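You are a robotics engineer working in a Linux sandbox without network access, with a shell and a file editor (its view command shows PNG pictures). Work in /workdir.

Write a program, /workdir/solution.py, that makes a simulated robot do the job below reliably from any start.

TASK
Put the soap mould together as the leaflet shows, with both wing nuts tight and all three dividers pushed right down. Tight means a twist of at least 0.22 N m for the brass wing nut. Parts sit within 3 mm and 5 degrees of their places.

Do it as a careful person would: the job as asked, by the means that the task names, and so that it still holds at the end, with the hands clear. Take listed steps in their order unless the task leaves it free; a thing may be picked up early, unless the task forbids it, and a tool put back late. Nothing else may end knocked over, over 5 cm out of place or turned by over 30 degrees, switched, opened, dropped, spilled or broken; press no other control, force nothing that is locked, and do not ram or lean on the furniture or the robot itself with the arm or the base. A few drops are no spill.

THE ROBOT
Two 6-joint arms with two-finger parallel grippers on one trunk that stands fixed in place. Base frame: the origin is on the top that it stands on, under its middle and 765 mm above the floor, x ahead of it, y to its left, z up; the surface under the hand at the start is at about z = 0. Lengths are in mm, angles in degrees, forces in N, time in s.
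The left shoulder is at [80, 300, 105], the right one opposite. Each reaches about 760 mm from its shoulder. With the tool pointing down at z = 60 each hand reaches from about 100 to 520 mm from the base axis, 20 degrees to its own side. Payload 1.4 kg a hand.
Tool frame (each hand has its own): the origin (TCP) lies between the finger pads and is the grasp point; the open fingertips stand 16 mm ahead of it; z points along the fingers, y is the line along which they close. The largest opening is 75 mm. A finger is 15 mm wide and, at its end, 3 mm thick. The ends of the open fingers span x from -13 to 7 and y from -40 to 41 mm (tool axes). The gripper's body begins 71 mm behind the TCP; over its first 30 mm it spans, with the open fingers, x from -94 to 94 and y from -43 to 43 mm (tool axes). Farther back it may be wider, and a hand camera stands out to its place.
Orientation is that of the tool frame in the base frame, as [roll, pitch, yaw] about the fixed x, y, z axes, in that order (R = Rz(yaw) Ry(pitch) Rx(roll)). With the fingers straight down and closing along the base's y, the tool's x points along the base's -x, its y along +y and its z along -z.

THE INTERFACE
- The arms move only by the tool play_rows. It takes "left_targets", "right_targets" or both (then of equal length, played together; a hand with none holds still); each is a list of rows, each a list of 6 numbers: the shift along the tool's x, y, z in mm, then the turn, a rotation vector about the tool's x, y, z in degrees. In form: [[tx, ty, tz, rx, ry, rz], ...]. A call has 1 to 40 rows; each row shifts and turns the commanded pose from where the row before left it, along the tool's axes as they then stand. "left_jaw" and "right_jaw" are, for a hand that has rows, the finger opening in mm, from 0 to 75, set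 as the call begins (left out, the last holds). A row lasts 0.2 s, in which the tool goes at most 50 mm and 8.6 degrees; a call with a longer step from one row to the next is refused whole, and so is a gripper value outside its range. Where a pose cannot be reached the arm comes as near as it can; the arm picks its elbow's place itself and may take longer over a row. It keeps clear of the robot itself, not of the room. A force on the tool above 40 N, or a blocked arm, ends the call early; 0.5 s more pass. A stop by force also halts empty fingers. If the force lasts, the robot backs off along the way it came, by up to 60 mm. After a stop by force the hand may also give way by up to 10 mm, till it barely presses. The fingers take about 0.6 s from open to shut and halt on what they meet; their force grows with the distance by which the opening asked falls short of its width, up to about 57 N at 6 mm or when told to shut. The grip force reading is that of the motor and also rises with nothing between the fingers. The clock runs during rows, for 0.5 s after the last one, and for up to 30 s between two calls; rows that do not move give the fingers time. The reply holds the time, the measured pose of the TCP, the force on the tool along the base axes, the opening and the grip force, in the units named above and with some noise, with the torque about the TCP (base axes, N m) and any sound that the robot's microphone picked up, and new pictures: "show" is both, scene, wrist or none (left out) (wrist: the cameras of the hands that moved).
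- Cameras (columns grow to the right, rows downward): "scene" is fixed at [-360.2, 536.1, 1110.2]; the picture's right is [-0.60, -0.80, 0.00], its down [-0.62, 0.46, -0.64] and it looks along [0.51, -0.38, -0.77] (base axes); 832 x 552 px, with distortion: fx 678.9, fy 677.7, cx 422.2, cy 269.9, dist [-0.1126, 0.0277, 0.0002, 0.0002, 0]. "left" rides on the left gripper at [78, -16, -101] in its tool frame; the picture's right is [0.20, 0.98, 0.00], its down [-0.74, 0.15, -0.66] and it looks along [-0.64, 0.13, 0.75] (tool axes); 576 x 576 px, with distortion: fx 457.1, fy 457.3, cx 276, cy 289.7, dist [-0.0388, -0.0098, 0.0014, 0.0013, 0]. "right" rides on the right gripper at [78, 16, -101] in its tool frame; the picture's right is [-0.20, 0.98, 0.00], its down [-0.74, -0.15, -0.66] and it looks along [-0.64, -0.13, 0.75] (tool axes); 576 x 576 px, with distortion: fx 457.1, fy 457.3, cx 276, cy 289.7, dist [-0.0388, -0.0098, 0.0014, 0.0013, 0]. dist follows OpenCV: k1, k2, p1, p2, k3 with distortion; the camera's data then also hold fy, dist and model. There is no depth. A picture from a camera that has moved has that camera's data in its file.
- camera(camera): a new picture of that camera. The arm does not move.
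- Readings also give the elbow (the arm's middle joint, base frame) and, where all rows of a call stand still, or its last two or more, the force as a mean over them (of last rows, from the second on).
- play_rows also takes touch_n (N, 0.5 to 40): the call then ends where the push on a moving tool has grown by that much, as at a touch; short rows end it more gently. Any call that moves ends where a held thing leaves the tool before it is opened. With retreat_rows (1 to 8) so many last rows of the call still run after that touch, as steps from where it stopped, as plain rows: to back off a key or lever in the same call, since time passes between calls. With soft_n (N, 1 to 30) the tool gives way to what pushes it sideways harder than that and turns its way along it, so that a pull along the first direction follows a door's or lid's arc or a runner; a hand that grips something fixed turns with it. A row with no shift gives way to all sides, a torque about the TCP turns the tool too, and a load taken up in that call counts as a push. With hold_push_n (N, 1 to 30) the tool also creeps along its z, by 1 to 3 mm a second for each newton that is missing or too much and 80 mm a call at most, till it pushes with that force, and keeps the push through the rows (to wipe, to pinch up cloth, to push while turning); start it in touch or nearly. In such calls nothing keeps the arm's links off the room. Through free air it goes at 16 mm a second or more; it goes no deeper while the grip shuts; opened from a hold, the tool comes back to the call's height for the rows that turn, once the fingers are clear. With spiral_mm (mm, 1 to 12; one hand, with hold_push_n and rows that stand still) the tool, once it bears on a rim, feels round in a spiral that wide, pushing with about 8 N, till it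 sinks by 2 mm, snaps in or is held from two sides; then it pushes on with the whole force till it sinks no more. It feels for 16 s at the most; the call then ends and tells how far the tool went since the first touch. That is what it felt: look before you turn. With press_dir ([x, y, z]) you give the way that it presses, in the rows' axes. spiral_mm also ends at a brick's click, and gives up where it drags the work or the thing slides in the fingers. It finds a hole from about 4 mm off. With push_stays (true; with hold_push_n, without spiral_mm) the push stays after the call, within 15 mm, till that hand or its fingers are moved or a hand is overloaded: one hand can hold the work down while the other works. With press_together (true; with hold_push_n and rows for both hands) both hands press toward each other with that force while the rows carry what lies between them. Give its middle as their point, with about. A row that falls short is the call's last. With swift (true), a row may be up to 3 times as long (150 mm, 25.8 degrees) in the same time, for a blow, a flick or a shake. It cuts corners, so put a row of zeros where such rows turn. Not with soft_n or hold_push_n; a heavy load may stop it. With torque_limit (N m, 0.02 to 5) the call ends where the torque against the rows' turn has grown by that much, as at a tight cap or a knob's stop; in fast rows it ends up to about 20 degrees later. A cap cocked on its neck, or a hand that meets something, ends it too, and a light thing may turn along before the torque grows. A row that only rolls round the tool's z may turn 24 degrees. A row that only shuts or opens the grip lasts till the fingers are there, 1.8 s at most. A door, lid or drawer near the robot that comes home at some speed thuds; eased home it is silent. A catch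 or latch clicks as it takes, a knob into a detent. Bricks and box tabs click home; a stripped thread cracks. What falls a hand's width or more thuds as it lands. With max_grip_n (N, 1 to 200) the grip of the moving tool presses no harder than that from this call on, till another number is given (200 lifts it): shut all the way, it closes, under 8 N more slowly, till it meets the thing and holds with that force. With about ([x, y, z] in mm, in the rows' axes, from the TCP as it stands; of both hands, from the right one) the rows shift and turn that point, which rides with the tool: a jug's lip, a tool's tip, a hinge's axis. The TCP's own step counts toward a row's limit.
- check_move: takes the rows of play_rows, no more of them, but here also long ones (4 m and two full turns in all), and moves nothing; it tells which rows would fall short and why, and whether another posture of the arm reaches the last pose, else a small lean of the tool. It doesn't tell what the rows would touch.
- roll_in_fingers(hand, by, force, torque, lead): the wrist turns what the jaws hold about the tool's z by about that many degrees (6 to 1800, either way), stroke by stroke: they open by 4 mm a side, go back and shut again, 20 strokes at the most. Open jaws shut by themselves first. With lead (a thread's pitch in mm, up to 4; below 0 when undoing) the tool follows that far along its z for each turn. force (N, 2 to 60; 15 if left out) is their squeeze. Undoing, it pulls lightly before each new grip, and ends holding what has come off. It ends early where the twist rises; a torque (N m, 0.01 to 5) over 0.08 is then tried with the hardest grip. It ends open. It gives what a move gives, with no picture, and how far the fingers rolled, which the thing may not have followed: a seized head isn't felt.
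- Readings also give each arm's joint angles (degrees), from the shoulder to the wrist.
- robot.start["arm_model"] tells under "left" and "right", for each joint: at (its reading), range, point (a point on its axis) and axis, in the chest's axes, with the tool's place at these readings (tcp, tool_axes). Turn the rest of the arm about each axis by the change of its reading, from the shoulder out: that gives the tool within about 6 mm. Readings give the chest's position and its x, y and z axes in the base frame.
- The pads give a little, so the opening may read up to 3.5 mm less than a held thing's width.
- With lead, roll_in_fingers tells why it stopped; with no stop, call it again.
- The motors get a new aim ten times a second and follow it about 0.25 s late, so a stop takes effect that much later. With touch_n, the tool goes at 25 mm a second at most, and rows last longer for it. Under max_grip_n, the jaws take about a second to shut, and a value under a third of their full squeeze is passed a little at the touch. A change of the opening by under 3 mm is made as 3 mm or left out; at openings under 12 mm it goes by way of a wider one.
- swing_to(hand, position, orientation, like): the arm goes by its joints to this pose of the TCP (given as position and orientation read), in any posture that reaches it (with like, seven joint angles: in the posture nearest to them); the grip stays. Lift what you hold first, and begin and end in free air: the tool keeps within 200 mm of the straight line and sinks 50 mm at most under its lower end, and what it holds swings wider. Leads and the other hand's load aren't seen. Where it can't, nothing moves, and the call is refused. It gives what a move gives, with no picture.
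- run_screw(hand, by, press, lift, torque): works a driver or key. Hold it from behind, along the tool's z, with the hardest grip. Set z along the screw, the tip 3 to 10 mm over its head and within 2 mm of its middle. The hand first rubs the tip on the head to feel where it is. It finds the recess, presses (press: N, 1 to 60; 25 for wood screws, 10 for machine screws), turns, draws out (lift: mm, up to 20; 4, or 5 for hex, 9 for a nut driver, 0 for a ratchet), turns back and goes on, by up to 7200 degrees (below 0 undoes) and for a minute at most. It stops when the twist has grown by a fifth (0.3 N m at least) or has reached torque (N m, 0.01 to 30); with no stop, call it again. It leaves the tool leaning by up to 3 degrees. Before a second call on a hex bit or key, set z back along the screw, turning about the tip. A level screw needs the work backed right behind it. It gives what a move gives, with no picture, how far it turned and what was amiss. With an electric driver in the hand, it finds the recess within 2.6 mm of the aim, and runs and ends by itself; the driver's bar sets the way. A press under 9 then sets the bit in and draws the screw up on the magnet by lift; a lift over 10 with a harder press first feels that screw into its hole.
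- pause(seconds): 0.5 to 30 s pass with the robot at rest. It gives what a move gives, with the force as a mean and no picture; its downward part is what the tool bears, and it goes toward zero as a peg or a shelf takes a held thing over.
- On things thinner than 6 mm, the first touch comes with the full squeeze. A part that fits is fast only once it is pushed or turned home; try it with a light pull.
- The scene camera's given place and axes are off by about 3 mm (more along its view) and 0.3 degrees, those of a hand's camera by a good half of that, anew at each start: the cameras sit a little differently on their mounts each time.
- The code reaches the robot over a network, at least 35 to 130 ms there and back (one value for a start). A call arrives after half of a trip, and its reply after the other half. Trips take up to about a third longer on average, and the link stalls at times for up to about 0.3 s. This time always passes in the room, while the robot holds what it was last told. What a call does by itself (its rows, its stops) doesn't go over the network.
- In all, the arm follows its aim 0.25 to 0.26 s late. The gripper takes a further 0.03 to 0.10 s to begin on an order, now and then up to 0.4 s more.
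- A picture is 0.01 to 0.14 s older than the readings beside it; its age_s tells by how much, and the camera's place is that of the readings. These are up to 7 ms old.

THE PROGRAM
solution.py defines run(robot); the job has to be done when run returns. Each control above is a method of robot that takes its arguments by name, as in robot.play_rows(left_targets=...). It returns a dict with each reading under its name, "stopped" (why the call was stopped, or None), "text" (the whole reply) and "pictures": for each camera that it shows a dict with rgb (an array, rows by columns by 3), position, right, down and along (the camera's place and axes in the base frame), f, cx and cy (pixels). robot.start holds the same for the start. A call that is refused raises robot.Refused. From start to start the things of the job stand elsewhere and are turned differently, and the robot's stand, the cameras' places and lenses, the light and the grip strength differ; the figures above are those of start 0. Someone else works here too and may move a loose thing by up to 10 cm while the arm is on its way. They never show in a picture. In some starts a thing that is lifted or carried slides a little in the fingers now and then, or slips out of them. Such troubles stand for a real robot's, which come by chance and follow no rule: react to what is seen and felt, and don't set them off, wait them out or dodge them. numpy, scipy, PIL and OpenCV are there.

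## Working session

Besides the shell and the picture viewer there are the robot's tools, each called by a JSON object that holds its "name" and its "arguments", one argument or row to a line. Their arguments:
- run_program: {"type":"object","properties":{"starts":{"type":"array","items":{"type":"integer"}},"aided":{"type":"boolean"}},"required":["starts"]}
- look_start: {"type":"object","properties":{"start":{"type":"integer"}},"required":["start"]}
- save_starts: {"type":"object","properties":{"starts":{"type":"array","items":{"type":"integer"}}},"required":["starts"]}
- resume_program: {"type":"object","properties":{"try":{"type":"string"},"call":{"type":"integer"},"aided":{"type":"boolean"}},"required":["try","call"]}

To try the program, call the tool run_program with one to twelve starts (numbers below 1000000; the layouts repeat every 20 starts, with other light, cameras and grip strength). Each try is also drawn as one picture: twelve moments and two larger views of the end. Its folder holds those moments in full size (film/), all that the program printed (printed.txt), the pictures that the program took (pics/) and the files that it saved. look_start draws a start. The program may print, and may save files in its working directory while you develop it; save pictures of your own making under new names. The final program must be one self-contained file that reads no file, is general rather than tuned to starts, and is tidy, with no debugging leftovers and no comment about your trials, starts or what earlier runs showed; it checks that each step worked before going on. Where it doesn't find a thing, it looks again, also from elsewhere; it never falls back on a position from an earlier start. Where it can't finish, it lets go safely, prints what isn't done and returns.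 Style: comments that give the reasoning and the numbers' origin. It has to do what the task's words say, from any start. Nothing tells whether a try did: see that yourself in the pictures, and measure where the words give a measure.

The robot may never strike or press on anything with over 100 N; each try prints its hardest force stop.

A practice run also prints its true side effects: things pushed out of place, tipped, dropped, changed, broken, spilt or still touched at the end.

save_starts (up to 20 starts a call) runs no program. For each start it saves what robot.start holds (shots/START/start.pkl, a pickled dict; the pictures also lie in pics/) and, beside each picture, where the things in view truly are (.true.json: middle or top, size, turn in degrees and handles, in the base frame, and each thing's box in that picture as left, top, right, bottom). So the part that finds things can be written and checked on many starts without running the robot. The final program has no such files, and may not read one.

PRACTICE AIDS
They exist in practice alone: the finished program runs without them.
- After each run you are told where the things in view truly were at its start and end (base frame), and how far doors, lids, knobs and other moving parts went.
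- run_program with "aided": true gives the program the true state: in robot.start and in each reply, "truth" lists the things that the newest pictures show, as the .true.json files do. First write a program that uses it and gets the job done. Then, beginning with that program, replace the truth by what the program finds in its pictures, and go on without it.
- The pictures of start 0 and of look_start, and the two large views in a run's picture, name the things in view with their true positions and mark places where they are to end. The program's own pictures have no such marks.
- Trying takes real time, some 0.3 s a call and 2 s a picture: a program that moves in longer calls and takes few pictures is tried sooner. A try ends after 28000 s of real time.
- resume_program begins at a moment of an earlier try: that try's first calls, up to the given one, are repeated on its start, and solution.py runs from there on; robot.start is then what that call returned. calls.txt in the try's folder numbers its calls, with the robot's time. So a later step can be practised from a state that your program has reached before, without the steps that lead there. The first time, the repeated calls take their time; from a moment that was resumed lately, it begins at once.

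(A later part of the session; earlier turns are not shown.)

{"name": "run_program", "arguments": {
  "starts": [37,38,39,40,41,42,43,44,45,46]
}}

```text
start 37: the program ran to its end; ended at 1164 s after 797 calls; force stops 0; side effects: none; picture: runs/037_start37/film.png
truly, at the start (base frame, mm): soap mould base middle [295.0, 23.0, 46.0], turned -84.0 degrees; soap mould side middle [295.0, 369.0, 38.0], turned 5.0 degrees; soap mould end middle [386.0, -188.0, 36.0], turned -84.0 degrees; short soap divider middle [300.0, -336.0, 42.0], turned 6.0 degrees; soap mould side middle [302.0, 299.0, 38.0], turned 5.0 degrees; soap mould end middle [392.0, -257.0, 36.0], turned -84.0 degrees; short soap divider middle [424.0, -324.0, 42.0], turned 6.0 degrees; long soap divider middle [308.0, 230.0, 42.0], turned 5.0 degrees; brass wing nut middle [203.0, -169.0, 17.0], turned -62.0 degrees; brass wing nut middle [244.0, -237.0, 17.0], turned -55.0 degrees; right soap mould parts board middle [352.0, -253.0, 12.0], turned -84.0 degrees; left soap mould parts board middle [301.0, 299.0, 12.0], turned -85.0 degrees; soap mould leaflet middle [567.0, 43.0, 133.0], turned -83.0 degrees; nativity scene ground middle [289.0, 349.0, -209.0], turned 6.0 degrees
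truly, at the end (base frame, mm): soap mould base middle [305.0, 26.0, 46.0], turned -87.0 degrees; soap mould side middle [355.0, 28.0, 46.0], turned -87.0 degrees; soap mould end middle [310.0, -87.0, 48.0], turned -87.0 degrees; short soap divider middle [306.0, -6.0, 54.0], turned 3.0 degrees; soap mould side middle [253.0, 23.0, 46.0], turned -87.0 degrees; soap mould end middle [298.0, 137.0, 48.0], turned 93.0 degrees; short soap divider middle [303.0, 56.0, 54.0], turned 3.0 degrees; long soap divider middle [304.0, 25.0, 54.0], turned -87.0 degrees; brass wing nut middle [298.0, 148.0, 87.0], turned -67.0 degrees; brass wing nut middle [311.0, -96.0, 87.0], turned -31.0 degrees; left soap mould parts board middle [301.0, 299.0, 12.0], turned -85.0 degrees; right soap mould parts board middle [351.0, -252.0, 12.0], turned -84.0 degrees; soap mould leaflet middle [567.0, 43.0, 133.0], turned -83.0 degrees; nativity scene ground middle [289.0, 349.0, -209.0], turned 6.0 degrees
The mould is together.

start 38: the program ran to its end; ended at 998 s after 710 calls; force stops 1, the hardest at 43 N; side effects: none; picture: runs/037_start38/film.png
truly, at the start (base frame, mm): soap mould base middle [305.0, 80.0, 46.0], turned -97.0 degrees; soap mould side middle [375.0, 424.0, 38.0], turned -7.0 degrees; soap mould end middle [349.0, -145.0, 36.0], turned -97.0 degrees; short soap divider middle [233.0, -272.0, 42.0], turned -7.0 degrees; soap mould side middle [367.0, 355.0, 38.0], turned -7.0 degrees; soap mould end middle [340.0, -215.0, 36.0], turned -97.0 degrees; short soap divider middle [357.0, -287.0, 42.0], turned -7.0 degrees; long soap divider middle [359.0, 285.0, 42.0], turned -7.0 degrees; brass wing nut middle [160.0, -108.0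, 9.0], turned -96.0 degrees; brass wing nut middle [233.0, -166.0, 17.0], turned 101.0 degrees; left soap mould parts board middle [367.0, 355.0, 12.0], turned -97.0 degrees; right soap mould parts board middle [302.0, -202.0, 12.0], turned -97.0 degrees; soap mould leaflet middle [573.0, 48.0, 133.0], turned -96.0 degrees
truly, at the end (base frame, mm): soap mould base middle [307.0, 81.0, 46.0], turned -97.0 degrees; soap mould side middle [358.0, 74.0, 46.0], turned -97.0 degrees; soap mould end middle [294.0, -31.0, 48.0], turned -97.0 degrees; short soap divider middle [303.0, 50.0, 54.0], turned 173.0 degrees; soap mould side middle [256.0, 87.0, 46.0], turned -97.0 degrees; soap mould end middle [320.0, 192.0, 48.0], turned 83.0 degrees; short soap divider middle [310.0, 112.0, 54.0], turned -7.0 degrees; long soap divider middle [307.0, 81.0, 54.0], turned -97.0 degrees; brass wing nut middle [293.0, -40.0, 87.0], turned 46.0 degrees; brass wing nut middle [321.0, 202.0, 87.0], turned -81.0 degrees; left soap mould parts board middle [367.0, 355.0, 12.0], turned -97.0 degrees; right soap mould parts board middle [302.0, -202.0, 12.0], turned -97.0 degrees; soap mould leaflet middle [573.0, 48.0, 133.0], turned -96.0 degrees
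The mould is together.

start 39: the program ran to its end; ended at 11107 s after 4824 calls; force stops 0; side effects: none; picture: runs/037_start39/film.png
truly, at the start (base frame, mm): soap mould base middle [286.0, 79.0, 46.0], turned -95.0 degrees; soap mould side middle [346.0, 417.0, 38.0], turned -4.0 degrees; soap mould end middle [336.0, -146.0, 36.0], turned -95.0 degrees; short soap divider middle [224.0, -276.0, 42.0], turned -5.0 degrees; soap mould side middle [341.0, 347.0, 38.0], turned -4.0 degrees; soap mould end middle [330.0, -215.0, 36.0], turned -95.0 degrees; short soap divider middle [349.0, -287.0, 42.0], turned -5.0 degrees; long soap divider middle [336.0, 277.0, 42.0], turned -4.0 degrees; brass wing nut middle [160.0, -139.0, 17.0], turned 161.0 degrees; brass wing nut middle [202.0, -210.0, 17.0], turned 11.0 degrees; left soap mould parts board middle [341.0, 347.0, 12.0], turned -94.0 degrees; right soap mould parts board middle [291.0, -203.0, 12.0], turned -95.0 degrees; soap mould leaflet middle [561.0, 51.0, 133.0], turned -93.0 degrees
truly, at the end (base frame, mm): soap mould base middle [288.0, 79.0, 46.0], turned -95.0 degrees; soap mould side middle [339.0, 74.0, 46.0], turned -95.0 degrees; soap mould end middle [299.0, 191.0, 48.0], turned 85.0 degrees; short soap divider middle [175.0, 110.0, 44.0], turned 171.0 degrees; soap mould side middle [238.0, 83.0, 46.0], turned -95.0 degrees; soap mould end middle [279.0, -33.0, 48.0], turned -95.0 degrees; short soap divider middle [88.0, 84.0, 44.0], turned -2.0 degrees; long soap divider middle [119.0, 75.0, 44.0], turned -2.0 degrees; brass wing nut middle [278.0, -43.0, 87.0], turned -131.0 degrees; brass wing nut middle [299.0, 201.0, 87.0], turned -39.0 degrees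; left soap mould parts board middle [341.0, 347.0, 12.0], turned -94.0 degrees; right soap mould parts board middle [291.0, -203.0, 12.0], turned -95.0 degrees; soap mould leaflet middle [561.0, 51.0, 133.0], turned -93.0 degrees
Giving up: the short can't be fitted.
Not done: short 2, short 1.

start 40: the program ran to its end; ended at 842 s after 568 calls; force stops 0; side effects: none; picture: runs/037_start40/film.png
truly, at the start (base frame, mm): soap mould base middle [294.0, 11.0, 46.0], turned -87.0 degrees; soap mould side middle [306.0, 361.0, 38.0], turned 3.0 degrees; soap mould end middle [375.0, -204.0, 36.0], turned -87.0 degrees; short soap divider middle [282.0, -349.0, 42.0], turned 3.0 degrees; soap mould side middle [310.0, 292.0, 38.0], turned 3.0 degrees; soap mould end middle [378.0, -274.0, 36.0], turned -87.0 degrees; short soap divider middle [407.0, -342.0, 42.0], turned 3.0 degrees; long soap divider middle [313.0, 222.0, 42.0], turned 3.0 degrees; brass wing nut middle [224.0, -171.0, 16.0], turned 41.0 degrees; brass wing nut middle [235.0, -241.0, 17.0], turned -167.0 degrees; right soap mould parts board middle [338.0, -268.0, 12.0], turned -87.0 degrees; left soap mould parts board middle [309.0, 292.0, 12.0], turned -87.0 degrees; soap mould leaflet middle [564.0, 24.0, 133.0], turned -86.0 degrees; nativity scene ground middle [302.0, 336.0, -209.0], turned 3.0 degrees
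truly, at the end (base frame, mm): soap mould base middle [300.0, 10.0, 46.0], turned -87.0 degrees; soap mould side middle [249.0, 8.0, 46.0], turned -87.0 degrees; soap mould end middle [305.0, -102.0, 48.0], turned -88.0 degrees; short soap divider middle [301.0, -21.0, 54.0], turned 3.0 degrees; soap mould side middle [351.0, 12.0, 46.0], turned -87.0 degrees; soap mould end middle [295.0, 122.0, 48.0], turned 92.0 degrees; short soap divider middle [298.0, 40.0, 54.0], turned 3.0 degrees; long soap divider middle [300.0, 10.0, 54.0], turned -87.0 degrees; brass wing nut middle [294.0, 132.0, 87.0], turned -46.0 degrees; brass wing nut middle [305.0, -112.0, 87.0], turned -15.0 degrees; left soap mould parts board middle [309.0, 292.0, 12.0], turned -87.0 degrees; right soap mould parts board middle [338.0, -268.0, 12.0], turned -87.0 degrees; soap mould leaflet middle [564.0, 24.0, 133.0], turned -86.0 degrees; nativity scene ground middle [302.0, 336.0, -209.0], turned 3.0 degrees
The mould is together.

start 41: the program ran to its end; ended at 1032 s after 737 calls; force stops 0; side effects: none; picture: runs/037_start41/film.png
truly, at the start (base frame, mm): soap mould base middle [318.0, 54.0, 46.0], turned -90.0 degrees; soap mould side middle [357.0, 398.0, 38.0], turned -1.0 degrees; soap mould end middle [387.0, -165.0, 36.0], turned -90.0 degrees; short soap divider middle [286.0, -305.0, 42.0], turned 0.0 degrees; soap mould side middle [356.0, 328.0, 38.0], turned -1.0 degrees; soap mould end middle [387.0, -235.0, 36.0], turned -90.0 degrees; short soap divider middle [411.0, -305.0, 42.0], turned 0.0 degrees; long soap divider middle [356.0, 258.0, 42.0], turned -1.0 degrees; brass wing nut middle [226.0, -175.0, 17.0], turned -88.0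 degrees; brass wing nut middle [218.0, -264.0, 17.0], turned 167.0 degrees; left soap mould parts board middle [356.0, 328.0, 12.0], turned -91.0 degrees; right soap mould parts board middle [347.0, -227.0, 12.0], turned -90.0 degrees; soap mould leaflet middle [593.0, 45.0, 133.0], turned -90.0 degrees
truly, at the end (base frame, mm): soap mould base middle [321.0, 53.0, 46.0], turned -91.0 degrees; soap mould side middle [372.0, 52.0, 46.0], turned -91.0 degrees; soap mould end middle [321.0, 165.0, 48.0], turned 89.0 degrees; short soap divider middle [320.0, 21.0, 54.0], turned 0.0 degrees; soap mould side middle [270.0, 53.0, 46.0], turned -91.0 degrees; soap mould end middle [320.0, -60.0, 48.0], turned -91.0 degrees; short soap divider middle [321.0, 83.0, 54.0], turned 0.0 degrees; long soap divider middle [321.0, 52.0, 54.0], turned -90.0 degrees; brass wing nut middle [319.0, -69.0, 87.0], turned -68.0 degrees; brass wing nut middle [322.0, 175.0, 87.0], turned 158.0 degrees; left soap mould parts board middle [356.0, 328.0, 12.0], turned -91.0 degrees; right soap mould parts board middle [324.0, -259.0, 12.0], turned -81.0 degrees; soap mould leaflet middle [593.0, 45.0, 133.0], turned -90.0 degrees
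The mould is together.

start 42: the program ran to its end; ended at 878 s after 605 calls; force stops 0; side effects: none; picture: runs/037_start42/film.png
truly, at the start (base frame, mm): soap mould base middle [308.0, 56.0, 46.0], turned -90.0 degrees; soap mould side middle [336.0, 406.0, 38.0], turned 0.0 degrees; short soap divider middle [282.0, -297.0, 42.0], turned 3.0 degrees; soap mould side middle [336.0, 336.0, 38.0], turned 0.0 degrees; soap mould end middle [378.0, -222.0, 36.0], turned -87.0 degrees; short soap divider middle [407.0, -290.0, 42.0], turned 3.0 degrees; long soap divider middle [337.0, 266.0, 42.0], turned 0.0 degrees; brass wing nut middle [238.0, -157.0, 20.0], turned -87.0 degrees; brass wing nut middle [212.0, -254.0, 17.0], turned -36.0 degrees; left soap mould parts board middle [336.0, 336.0, 12.0], turned -90.0 degrees; right soap mould parts board middle [337.0, -216.0, 12.0], turned -87.0 degrees; soap mould leaflet middle [578.0, 57.0, 133.0], turned -89.0 degrees
truly, at the end (base frame, mm): soap mould base middle [302.0, 54.0, 46.0], turned -95.0 degrees; soap mould side middle [252.0, 59.0, 46.0], turned -95.0 degrees; soap mould end middle [313.0, 166.0, 48.0], turned 85.0 degrees; short soap divider middle [300.0, 23.0, 54.0], turned -5.0 degrees; soap mould side middle [353.0, 49.0, 46.0], turned -95.0 degrees; soap mould end middle [292.0, -58.0, 48.0], turned -96.0 degrees; short soap divider middle [305.0, 85.0, 54.0], turned -5.0 degrees; long soap divider middle [302.0, 54.0, 54.0], turned -95.0 degrees; brass wing nut middle [314.0, 176.0, 87.0], turned -28.0 degrees; left soap mould parts board middle [336.0, 336.0, 12.0], turned -90.0 degrees; right soap mould parts board middle [337.0, -214.0, 12.0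], turned -86.0 degrees; soap mould leaflet middle [578.0, 57.0, 133.0], turned -89.0 degrees
The mould is together.

start 43: the program ran to its end; ended at 1151 s after 771 calls; force stops 0; side effects: none; picture: runs/037_start43/film.png
truly, at the start (base frame, mm): soap mould base middle [266.0, 25.0, 46.0], turned -90.0 degrees; soap mould side middle [302.0, 372.0, 38.0], turned 1.0 degrees; soap mould end middle [335.0, -170.0, 36.0], turned -85.0 degrees; short soap divider middle [224.0, -333.0, 42.0], turned 0.0 degrees; soap mould side middle [304.0, 302.0, 38.0], turned 1.0 degrees; soap mould end middle [324.0, -264.0, 36.0], turned -90.0 degrees; short soap divider middle [349.0, -334.0, 42.0], turned 0.0 degrees; long soap divider middle [305.0, 232.0, 42.0], turned 1.0 degrees; brass wing nut middle [178.0, -157.0, 17.0], turned 118.0 degrees; brass wing nut middle [209.0, -283.0, 17.0], turned -95.0 degrees; left soap mould parts board middle [303.0, 302.0, 12.0], turned -89.0 degrees; right soap mould parts board middle [285.0, -255.0, 12.0], turned -90.0 degrees; soap mould leaflet middle [549.0, 27.0, 133.0], turned -88.0 degrees
truly, at the end (base frame, mm): soap mould base middle [267.0, 25.0, 46.0], turned -90.0 degrees; soap mould side middle [216.0, 24.0, 46.0], turned -90.0 degrees; soap mould end middle [266.0, 137.0, 48.0], turned 90.0 degrees; short soap divider middle [267.0, -7.0, 54.0], turned -179.0 degrees; soap mould side middle [318.0, 25.0, 46.0], turned -90.0 degrees; soap mould end middle [267.0, -88.0, 48.0], turned -90.0 degrees; short soap divider middle [267.0, 55.0, 54.0], turned 0.0 degrees; long soap divider middle [267.0, 24.0, 54.0], turned -90.0 degrees; brass wing nut middle [267.0, -97.0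, 87.0], turned -180.0 degrees; brass wing nut middle [266.0, 147.0, 87.0], turned -69.0 degrees; left soap mould parts board middle [303.0, 302.0, 12.0], turned -89.0 degrees; right soap mould parts board middle [284.0, -255.0, 12.0], turned -90.0 degrees; soap mould leaflet middle [549.0, 27.0, 133.0], turned -88.0 degrees
The mould is together.

start 44: the program ran to its end; ended at 953 s after 648 calls; force stops 0; side effects: none; picture: runs/037_start44/film.png
truly, at the start (base frame, mm): soap mould base middle [307.0, 28.0, 46.0], turned -94.0 degrees; soap mould side middle [364.0, 375.0, 38.0], turned -4.0 degrees; soap mould end middle [359.0, -195.0, 36.0], turned -94.0 degrees; short soap divider middle [249.0, -327.0, 42.0], turned -4.0 degrees; soap mould side middle [358.0, 305.0, 38.0], turned -4.0 degrees; soap mould end middle [354.0, -265.0, 36.0], turned -94.0 degrees; short soap divider middle [373.0, -336.0, 42.0], turned -4.0 degrees; long soap divider middle [353.0, 235.0, 42.0], turned -4.0 degrees; brass wing nut middle [211.0, -150.0, 17.0], turned -59.0 degrees; brass wing nut middle [197.0, -288.0, 17.0], turned -171.0 degrees; left soap mould parts board middle [358.0, 305.0, 12.0], turned -94.0 degrees; right soap mould parts board middle [315.0, -253.0, 12.0], turned -94.0 degrees; soap mould leaflet middle [576.0, 7.0, 133.0], turned -93.0 degrees
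truly, at the end (base frame, mm): soap mould base middle [309.0, 29.0, 46.0], turned -94.0 degrees; soap mould side middle [258.0, 33.0, 46.0], turned -94.0 degrees; soap mould end middle [316.0, 141.0, 48.0], turned 86.0 degrees; short soap divider middle [306.0, -2.0, 54.0], turned 176.0 degrees; soap mould side middle [360.0, 26.0, 46.0], turned -94.0 degrees; soap mould end middle [301.0, -83.0, 48.0], turned -94.0 degrees; short soap divider middle [311.0, 60.0, 54.0], turned -4.0 degrees; long soap divider middle [309.0, 29.0, 54.0], turned -94.0 degrees; brass wing nut middle [301.0, -92.0, 87.0], turned -140.0 degrees; brass wing nut middle [317.0, 151.0, 87.0], turned -134.0 degrees; left soap mould parts board middle [358.0, 305.0, 12.0], turned -94.0 degrees; right soap mould parts board middle [315.0, -254.0, 12.0], turned -94.0 degrees; soap mould leaflet middle [576.0, 7.0, 133.0], turned -93.0 degrees
The mould is together.

start 45: the program ran to its end; ended at 918 s after 604 calls; force stops 0; side effects: none; picture: runs/037_start45/film.png
truly, at the start (base frame, mm): soap mould base middle [309.0, -4.0, 46.0], turned -98.0 degrees; soap mould side middle [426.0, 327.0, 38.0], turned -9.0 degrees; soap mould end middle [347.0, -230.0, 36.0], turned -98.0 degrees; short soap divider middle [229.0, -354.0, 42.0], turned -8.0 degrees; soap mould side middle [415.0, 258.0, 38.0], turned -9.0 degrees; soap mould end middle [337.0, -300.0, 36.0], turned -98.0 degrees; short soap divider middle [352.0, -372.0, 42.0], turned -8.0 degrees; long soap divider middle [403.0, 189.0, 42.0], turned -9.0 degrees; brass wing nut middle [171.0, -197.0, 17.0], turned -159.0 degrees; brass wing nut middle [195.0, -275.0, 17.0], turned -117.0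 degrees; left soap mould parts board middle [415.0, 258.0, 12.0], turned -99.0 degrees; right soap mould parts board middle [299.0, -286.0, 12.0], turned -98.0 degrees; soap mould leaflet middle [606.0, -58.0, 133.0], turned -98.0 degrees
truly, at the end (base frame, mm): soap mould base middle [322.0, -4.0, 46.0], turned -104.0 degrees; soap mould side middle [272.0, 8.0, 46.0], turned -104.0 degrees; soap mould end middle [349.0, 104.0, 48.0], turned 76.0 degrees; short soap divider middle [314.0, -35.0, 54.0], turned 167.0 degrees; soap mould side middle [371.0, -17.0, 46.0], turned -104.0 degrees; soap mould end middle [295.0, -114.0, 48.0], turned -104.0 degrees; short soap divider middle [329.0, 25.0, 54.0], turned -13.0 degrees; long soap divider middle [322.0, -5.0, 54.0], turned -104.0 degrees; brass wing nut middle [292.0, -123.0, 87.0], turned -37.0 degrees; brass wing nut middle [351.0, 114.0, 87.0], turned 20.0 degrees; left soap mould parts board middle [415.0, 258.0, 12.0], turned -99.0 degrees; right soap mould parts board middle [299.0, -286.0, 12.0], turned -98.0 degrees; soap mould leaflet middle [606.0, -58.0, 133.0], turned -98.0 degrees
The mould is together.

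start 46: the program ran to its end; ended at 972 s after 687 calls; force stops 1, the hardest at 42 N; side effects: none; picture: runs/037_start46/film.png
truly, at the start (base frame, mm): soap mould base middle [251.0, 83.0, 46.0], turned -83.0 degrees; soap mould side middle [261.0, 432.0, 38.0], turned 2.0 degrees; soap mould end middle [319.0, -135.0, 36.0], turned -88.0 degrees; short soap divider middle [224.0, -278.0, 42.0], turned 2.0 degrees; soap mould side middle [263.0, 362.0, 38.0], turned 2.0 degrees; soap mould end middle [322.0, -205.0, 36.0], turned -88.0 degrees; short soap divider middle [349.0, -274.0, 42.0], turned 2.0 degrees; long soap divider middle [266.0, 292.0, 42.0], turned 2.0 degrees; brass wing nut middle [151.0, -113.0, 16.0], turned 103.0 degrees; brass wing nut middle [203.0, -198.0, 17.0], turned -62.0 degrees; left soap mould parts board middle [263.0, 362.0, 12.0], turned -88.0 degrees; right soap mould parts board middle [281.0, -198.0, 12.0], turned -88.0 degrees; soap mould leaflet middle [512.0, 90.0, 133.0], turned -87.0 degrees
truly, at the end (base frame, mm): soap mould base middle [261.0, 84.0, 46.0], turned -85.0 degrees; soap mould side middle [312.0, 88.0, 46.0], turned -85.0 degrees; soap mould end middle [272.0, -29.0, 48.0], turned -85.0 degrees; short soap divider middle [264.0, 52.0, 54.0], turned -174.0 degrees; soap mould side middle [210.0, 78.0, 46.0], turned -85.0 degrees; soap mould end middle [250.0, 195.0, 48.0], turned 95.0 degrees; short soap divider middle [258.0, 114.0, 54.0], turned 6.0 degrees; long soap divider middle [261.0, 83.0, 54.0], turned -84.0 degrees; brass wing nut middle [250.0, 205.0, 87.0], turned 22.0 degrees; brass wing nut middle [272.0, -38.0, 87.0], turned -46.0 degrees; left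 soap mould parts board middle [263.0, 362.0, 12.0], turned -88.0 degrees; right soap mould parts board middle [281.0, -198.0, 12.0], turned -88.0 degrees; soap mould leaflet middle [512.0, 90.0, 133.0], turned -87.0 degrees
The mould is together.
```

View /workdir/runs/037_start39/film.png

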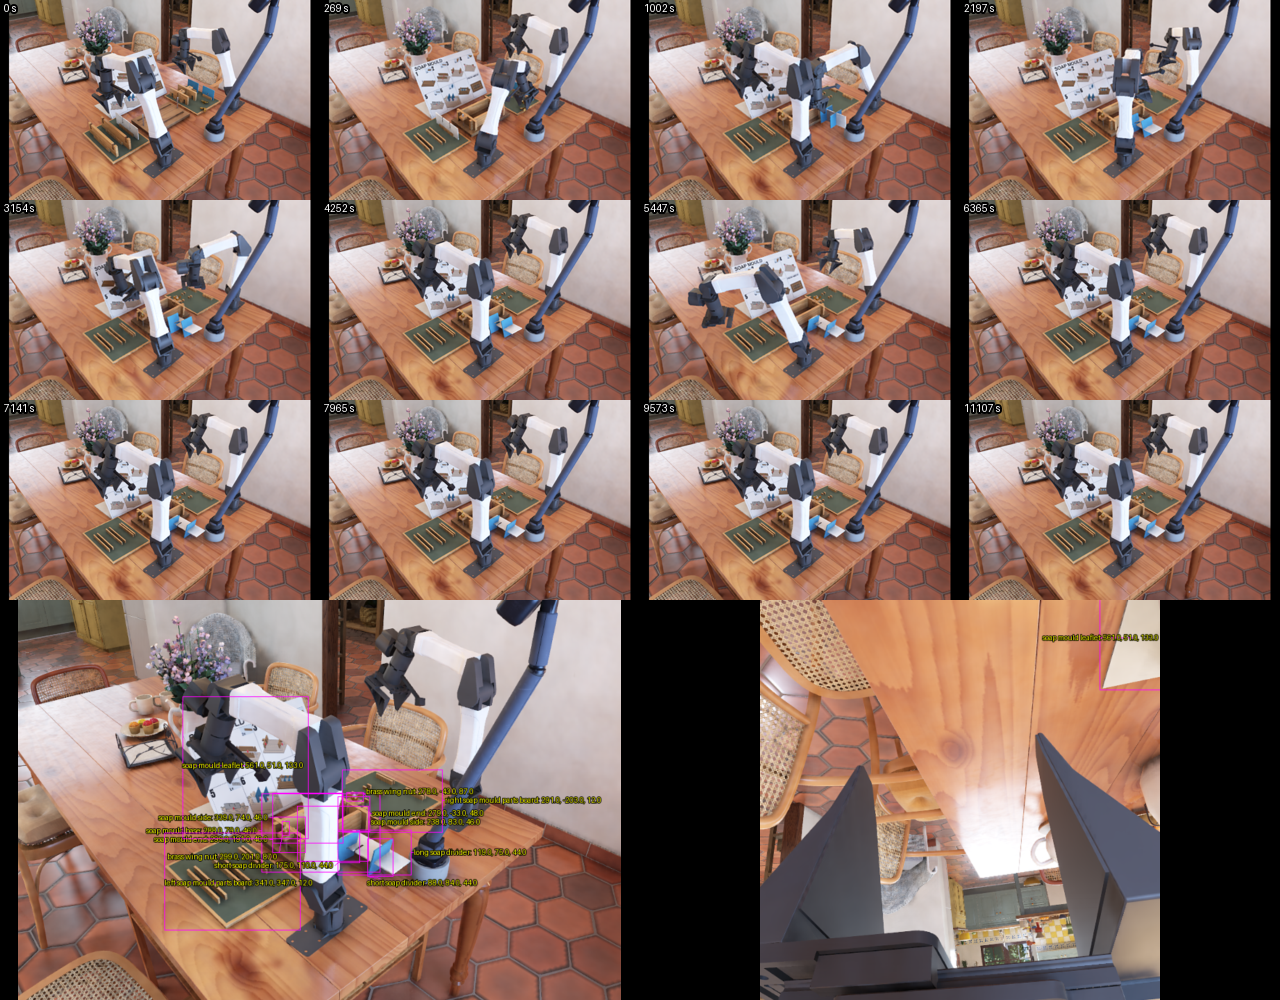

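```bash
cd /workdir && cp solution.py dev/final_037.py && cp -r src src_037 && ls runs/037_start39 && ls runs/037_start39/pics | wc -l && sed -n '1,3p;560,563p' runs/037_start39/calls.txt | cut -c1-400; du -sh runs; df -h . | tail -1
```

```text
calls.txt
film
film.png
pics
printed.txt
solution.py
2082
1 3.9 s check_move
2 4.0 s check_move
3 5.5 s play_rows
560 854.8 s play_rows
561 856.0 s play_rows
562 856.1 s camera
563 857.5 s play_rows
7.2G	runs
/dev/vda        252G  8.7G   73G  11% /
```

```bash
cd /workdir && ls runs/037_start39/pics | sed -n '1,12p;330,420p' | tr '\n' ' '; echo; sed -n '500,700p' runs/037_start39/calls.txt | grep -n camera | wc -l; awk '$4=="camera"{n++; if($2>700 && $2<1050) printf "%d:%d:%ds ", n,$1,$2}' runs/037_start39/calls.txt; cat dev/mont.py
```

```text
000_left.json 000_left.png 000_right.json 000_right.png 000_scene.json 000_scene.png 008_scene.json 008_scene.png 009_left.json 009_left.png 010_right.json 010_right.png 1606_left.png 1610_left.json 1610_left.png 1614_left.json 1614_left.png 1619_left.json 1619_left.png 1624_left.json 1624_left.png 1628_left.json 1628_left.png 162_left.json 162_left.png 1632_left.json 1632_left.png 1638_right.json 1638_right.png 1646_right.json 1646_right.png 1650_left.json 1650_left.png 1654_right.json 1654_right.png 1659_left.json 1659_left.png 165_left.json 165_left.png 1666_left.json 1666_left.png 1672_left.json 1672_left.png 1676_left.json 1676_left.png 1681_left.json 1681_left.png 1686_left.json 1686_left.png 1690_right.json 1690_right.png 1694_left.json 1694_left.png 1698_right.json 1698_right.png 1702_left.json 1702_left.png 1706_right.json 1706_right.png 170_right.json 170_right.png 1710_right.json 1710_right.png 1714_right.json 1714_right.png 1718_right.json 1718_right.png 171_left.json 171_left.png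 1723_left.json 1723_left.png 1728_left.json 1728_left.png 1732_left.json 1732_left.png 1736_left.json 1736_left.png 1740_left.json 1740_left.png 1746_left.json 1746_left.png 1752_left.json 1752_left.png 1759_scene.json 1759_scene.png 1763_left.json 1763_left.png 1767_left.json 1767_left.png 1771_left.json 1771_left.png 1775_left.json 1775_left.png 1780_left.json 1780_left.png 1785_left.json 1785_left.png 1789_left.json 1789_left.png 1793_left.json 1793_left.png 1797_left.json 1797_left.png 
38
94:455:703s 95:462:726s 96:469:748s 97:483:769s 98:489:774s 99:491:776s 100:495:781s 101:502:787s 102:507:793s 103:510:796s 104:514:801s 105:518:805s 106:519:806s 107:526:814s 108:540:830s 109:543:834s 110:545:836s 111:549:840s 112:558:851s 113:562:856s 114:566:860s 115:571:865s 116:576:871s 117:578:873s 118:582:877s 119:589:885s 120:595:891s 121:600:897s 122:606:906s 123:612:914s 124:618:921s 125:624:929s 126:629:935s 127:635:941s 128:637:943s 129:641:948s 130:642:949s 131:649:960s 132:653:971s 133:661:987s 134:663:989s 135:686:1019s 136:690:1029s 137:694:1040s import sys,cv2,numpy as np
# mont.py out scale cols files... ; file may carry :x0,y0,x1,y1 and :r (rotate 180)
out,sc,cols=sys.argv[1],float(sys.argv[2]),int(sys.argv[3])
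ims=[]
for f in sys.argv[4:]:
    parts=f.split(':'); im=cv2.imread(parts[0])
    for p in parts[1:]:
        if p=='r': im=im[::-1,::-1]
        else:
            x0,y0,x1,y1=map(int,p.split(',')); im=im[y0:y1,x0:x1]
    ims.append(cv2.resize(im,None,fx=sc,fy=sc,interpolation=cv2.INTER_CUBIC if sc>1 else cv2.INTER_AREA))
H=max(i.shape[0] for i in ims);W=max(i.shape[1] for i in ims)
ims=[cv2.copyMakeBorder(i,0,H-i.shape[0],0,W-i.shape[1],cv2.BORDER_CONSTANT) for i in ims]
while len(ims)%cols: ims.append(np.zeros_like(ims[0]))
cv2.imwrite(out,np.vstack([np.hstack(ims[i:i+cols]) for i in range(0,len(ims),cols)]))
```

```bash
cd /workdir && P=runs/037_start39/pics; python3 dev/mont.py v/a.png 0.5 5 $(for n in 578 582 589 595 600 606 612 618 624 629 635 637 641 642 649 653 661 663 686 690; do ls $P/${n}_*.png; done); ls $P | grep -E "^(5[7-9]|6[0-9])[0-9]_.*png" | tr '\n' ' '
```

```text
577_left.png 591_left.png 594_right.png 596_right.png 600_right.png 609_right.png 614_right.png 618_right.png 623_right.png 628_right.png 630_right.png 634_right.png 641_right.png 647_left.png 652_left.png 659_left.png 665_left.png 671_left.png 677_left.png 682_left.png 688_left.png 690_left.png 694_right.png 695_left.png ls: cannot access 'runs/037_start39/pics/578_*.png': No such file or directory
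ls: cannot access 'runs/037_start39/pics/582_*.png': No such file or directory
ls: cannot access 'runs/037_start39/pics/589_*.png': No such file or directory
ls: cannot access 'runs/037_start39/pics/595_*.png': No such file or directory
ls: cannot access 'runs/037_start39/pics/606_*.png': No such file or directory
ls: cannot access 'runs/037_start39/pics/612_*.png': No such file or directory
ls: cannot access 'runs/037_start39/pics/624_*.png': No such file or directory
ls: cannot access 'runs/037_start39/pics/629_*.png': No such file or directory
ls: cannot access 'runs/037_start39/pics/635_*.png': No such file or directory
ls: cannot access 'runs/037_start39/pics/637_*.png': No such file or directory
ls: cannot access 'runs/037_start39/pics/642_*.png': No such file or directory
ls: cannot access 'runs/037_start39/pics/649_*.png': No such file or directory
ls: cannot access 'runs/037_start39/pics/653_*.png': No such file or directory
ls: cannot access 'runs/037_start39/pics/661_*.png': No such file or directory
ls: cannot access 'runs/037_start39/pics/663_*.png': No such file or directory
ls: cannot access 'runs/037_start39/pics/686_*.png': No such file or directory
```

View /workdir/v/a.png

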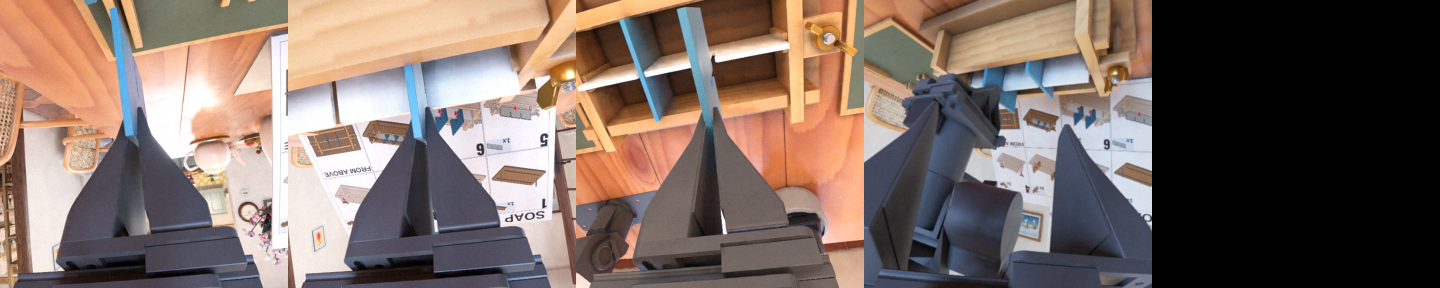

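```bash
cd /workdir && P=runs/037_start39/pics; L=$(ls $P | grep png | sort -n | awk -F_ '$1>=634 && $1<=745' ); echo $L; python3 dev/mont.py v/a.png 0.55 5 $(for f in $L; do echo $P/$f; done)
```

```text
634_right.png 641_right.png 647_left.png 652_left.png 659_left.png 665_left.png 671_left.png 677_left.png 682_left.png 688_left.png 690_left.png 694_right.png 695_left.png 703_left.png 707_left.png 715_right.png 717_right.png 741_left.png 745_left.png
```

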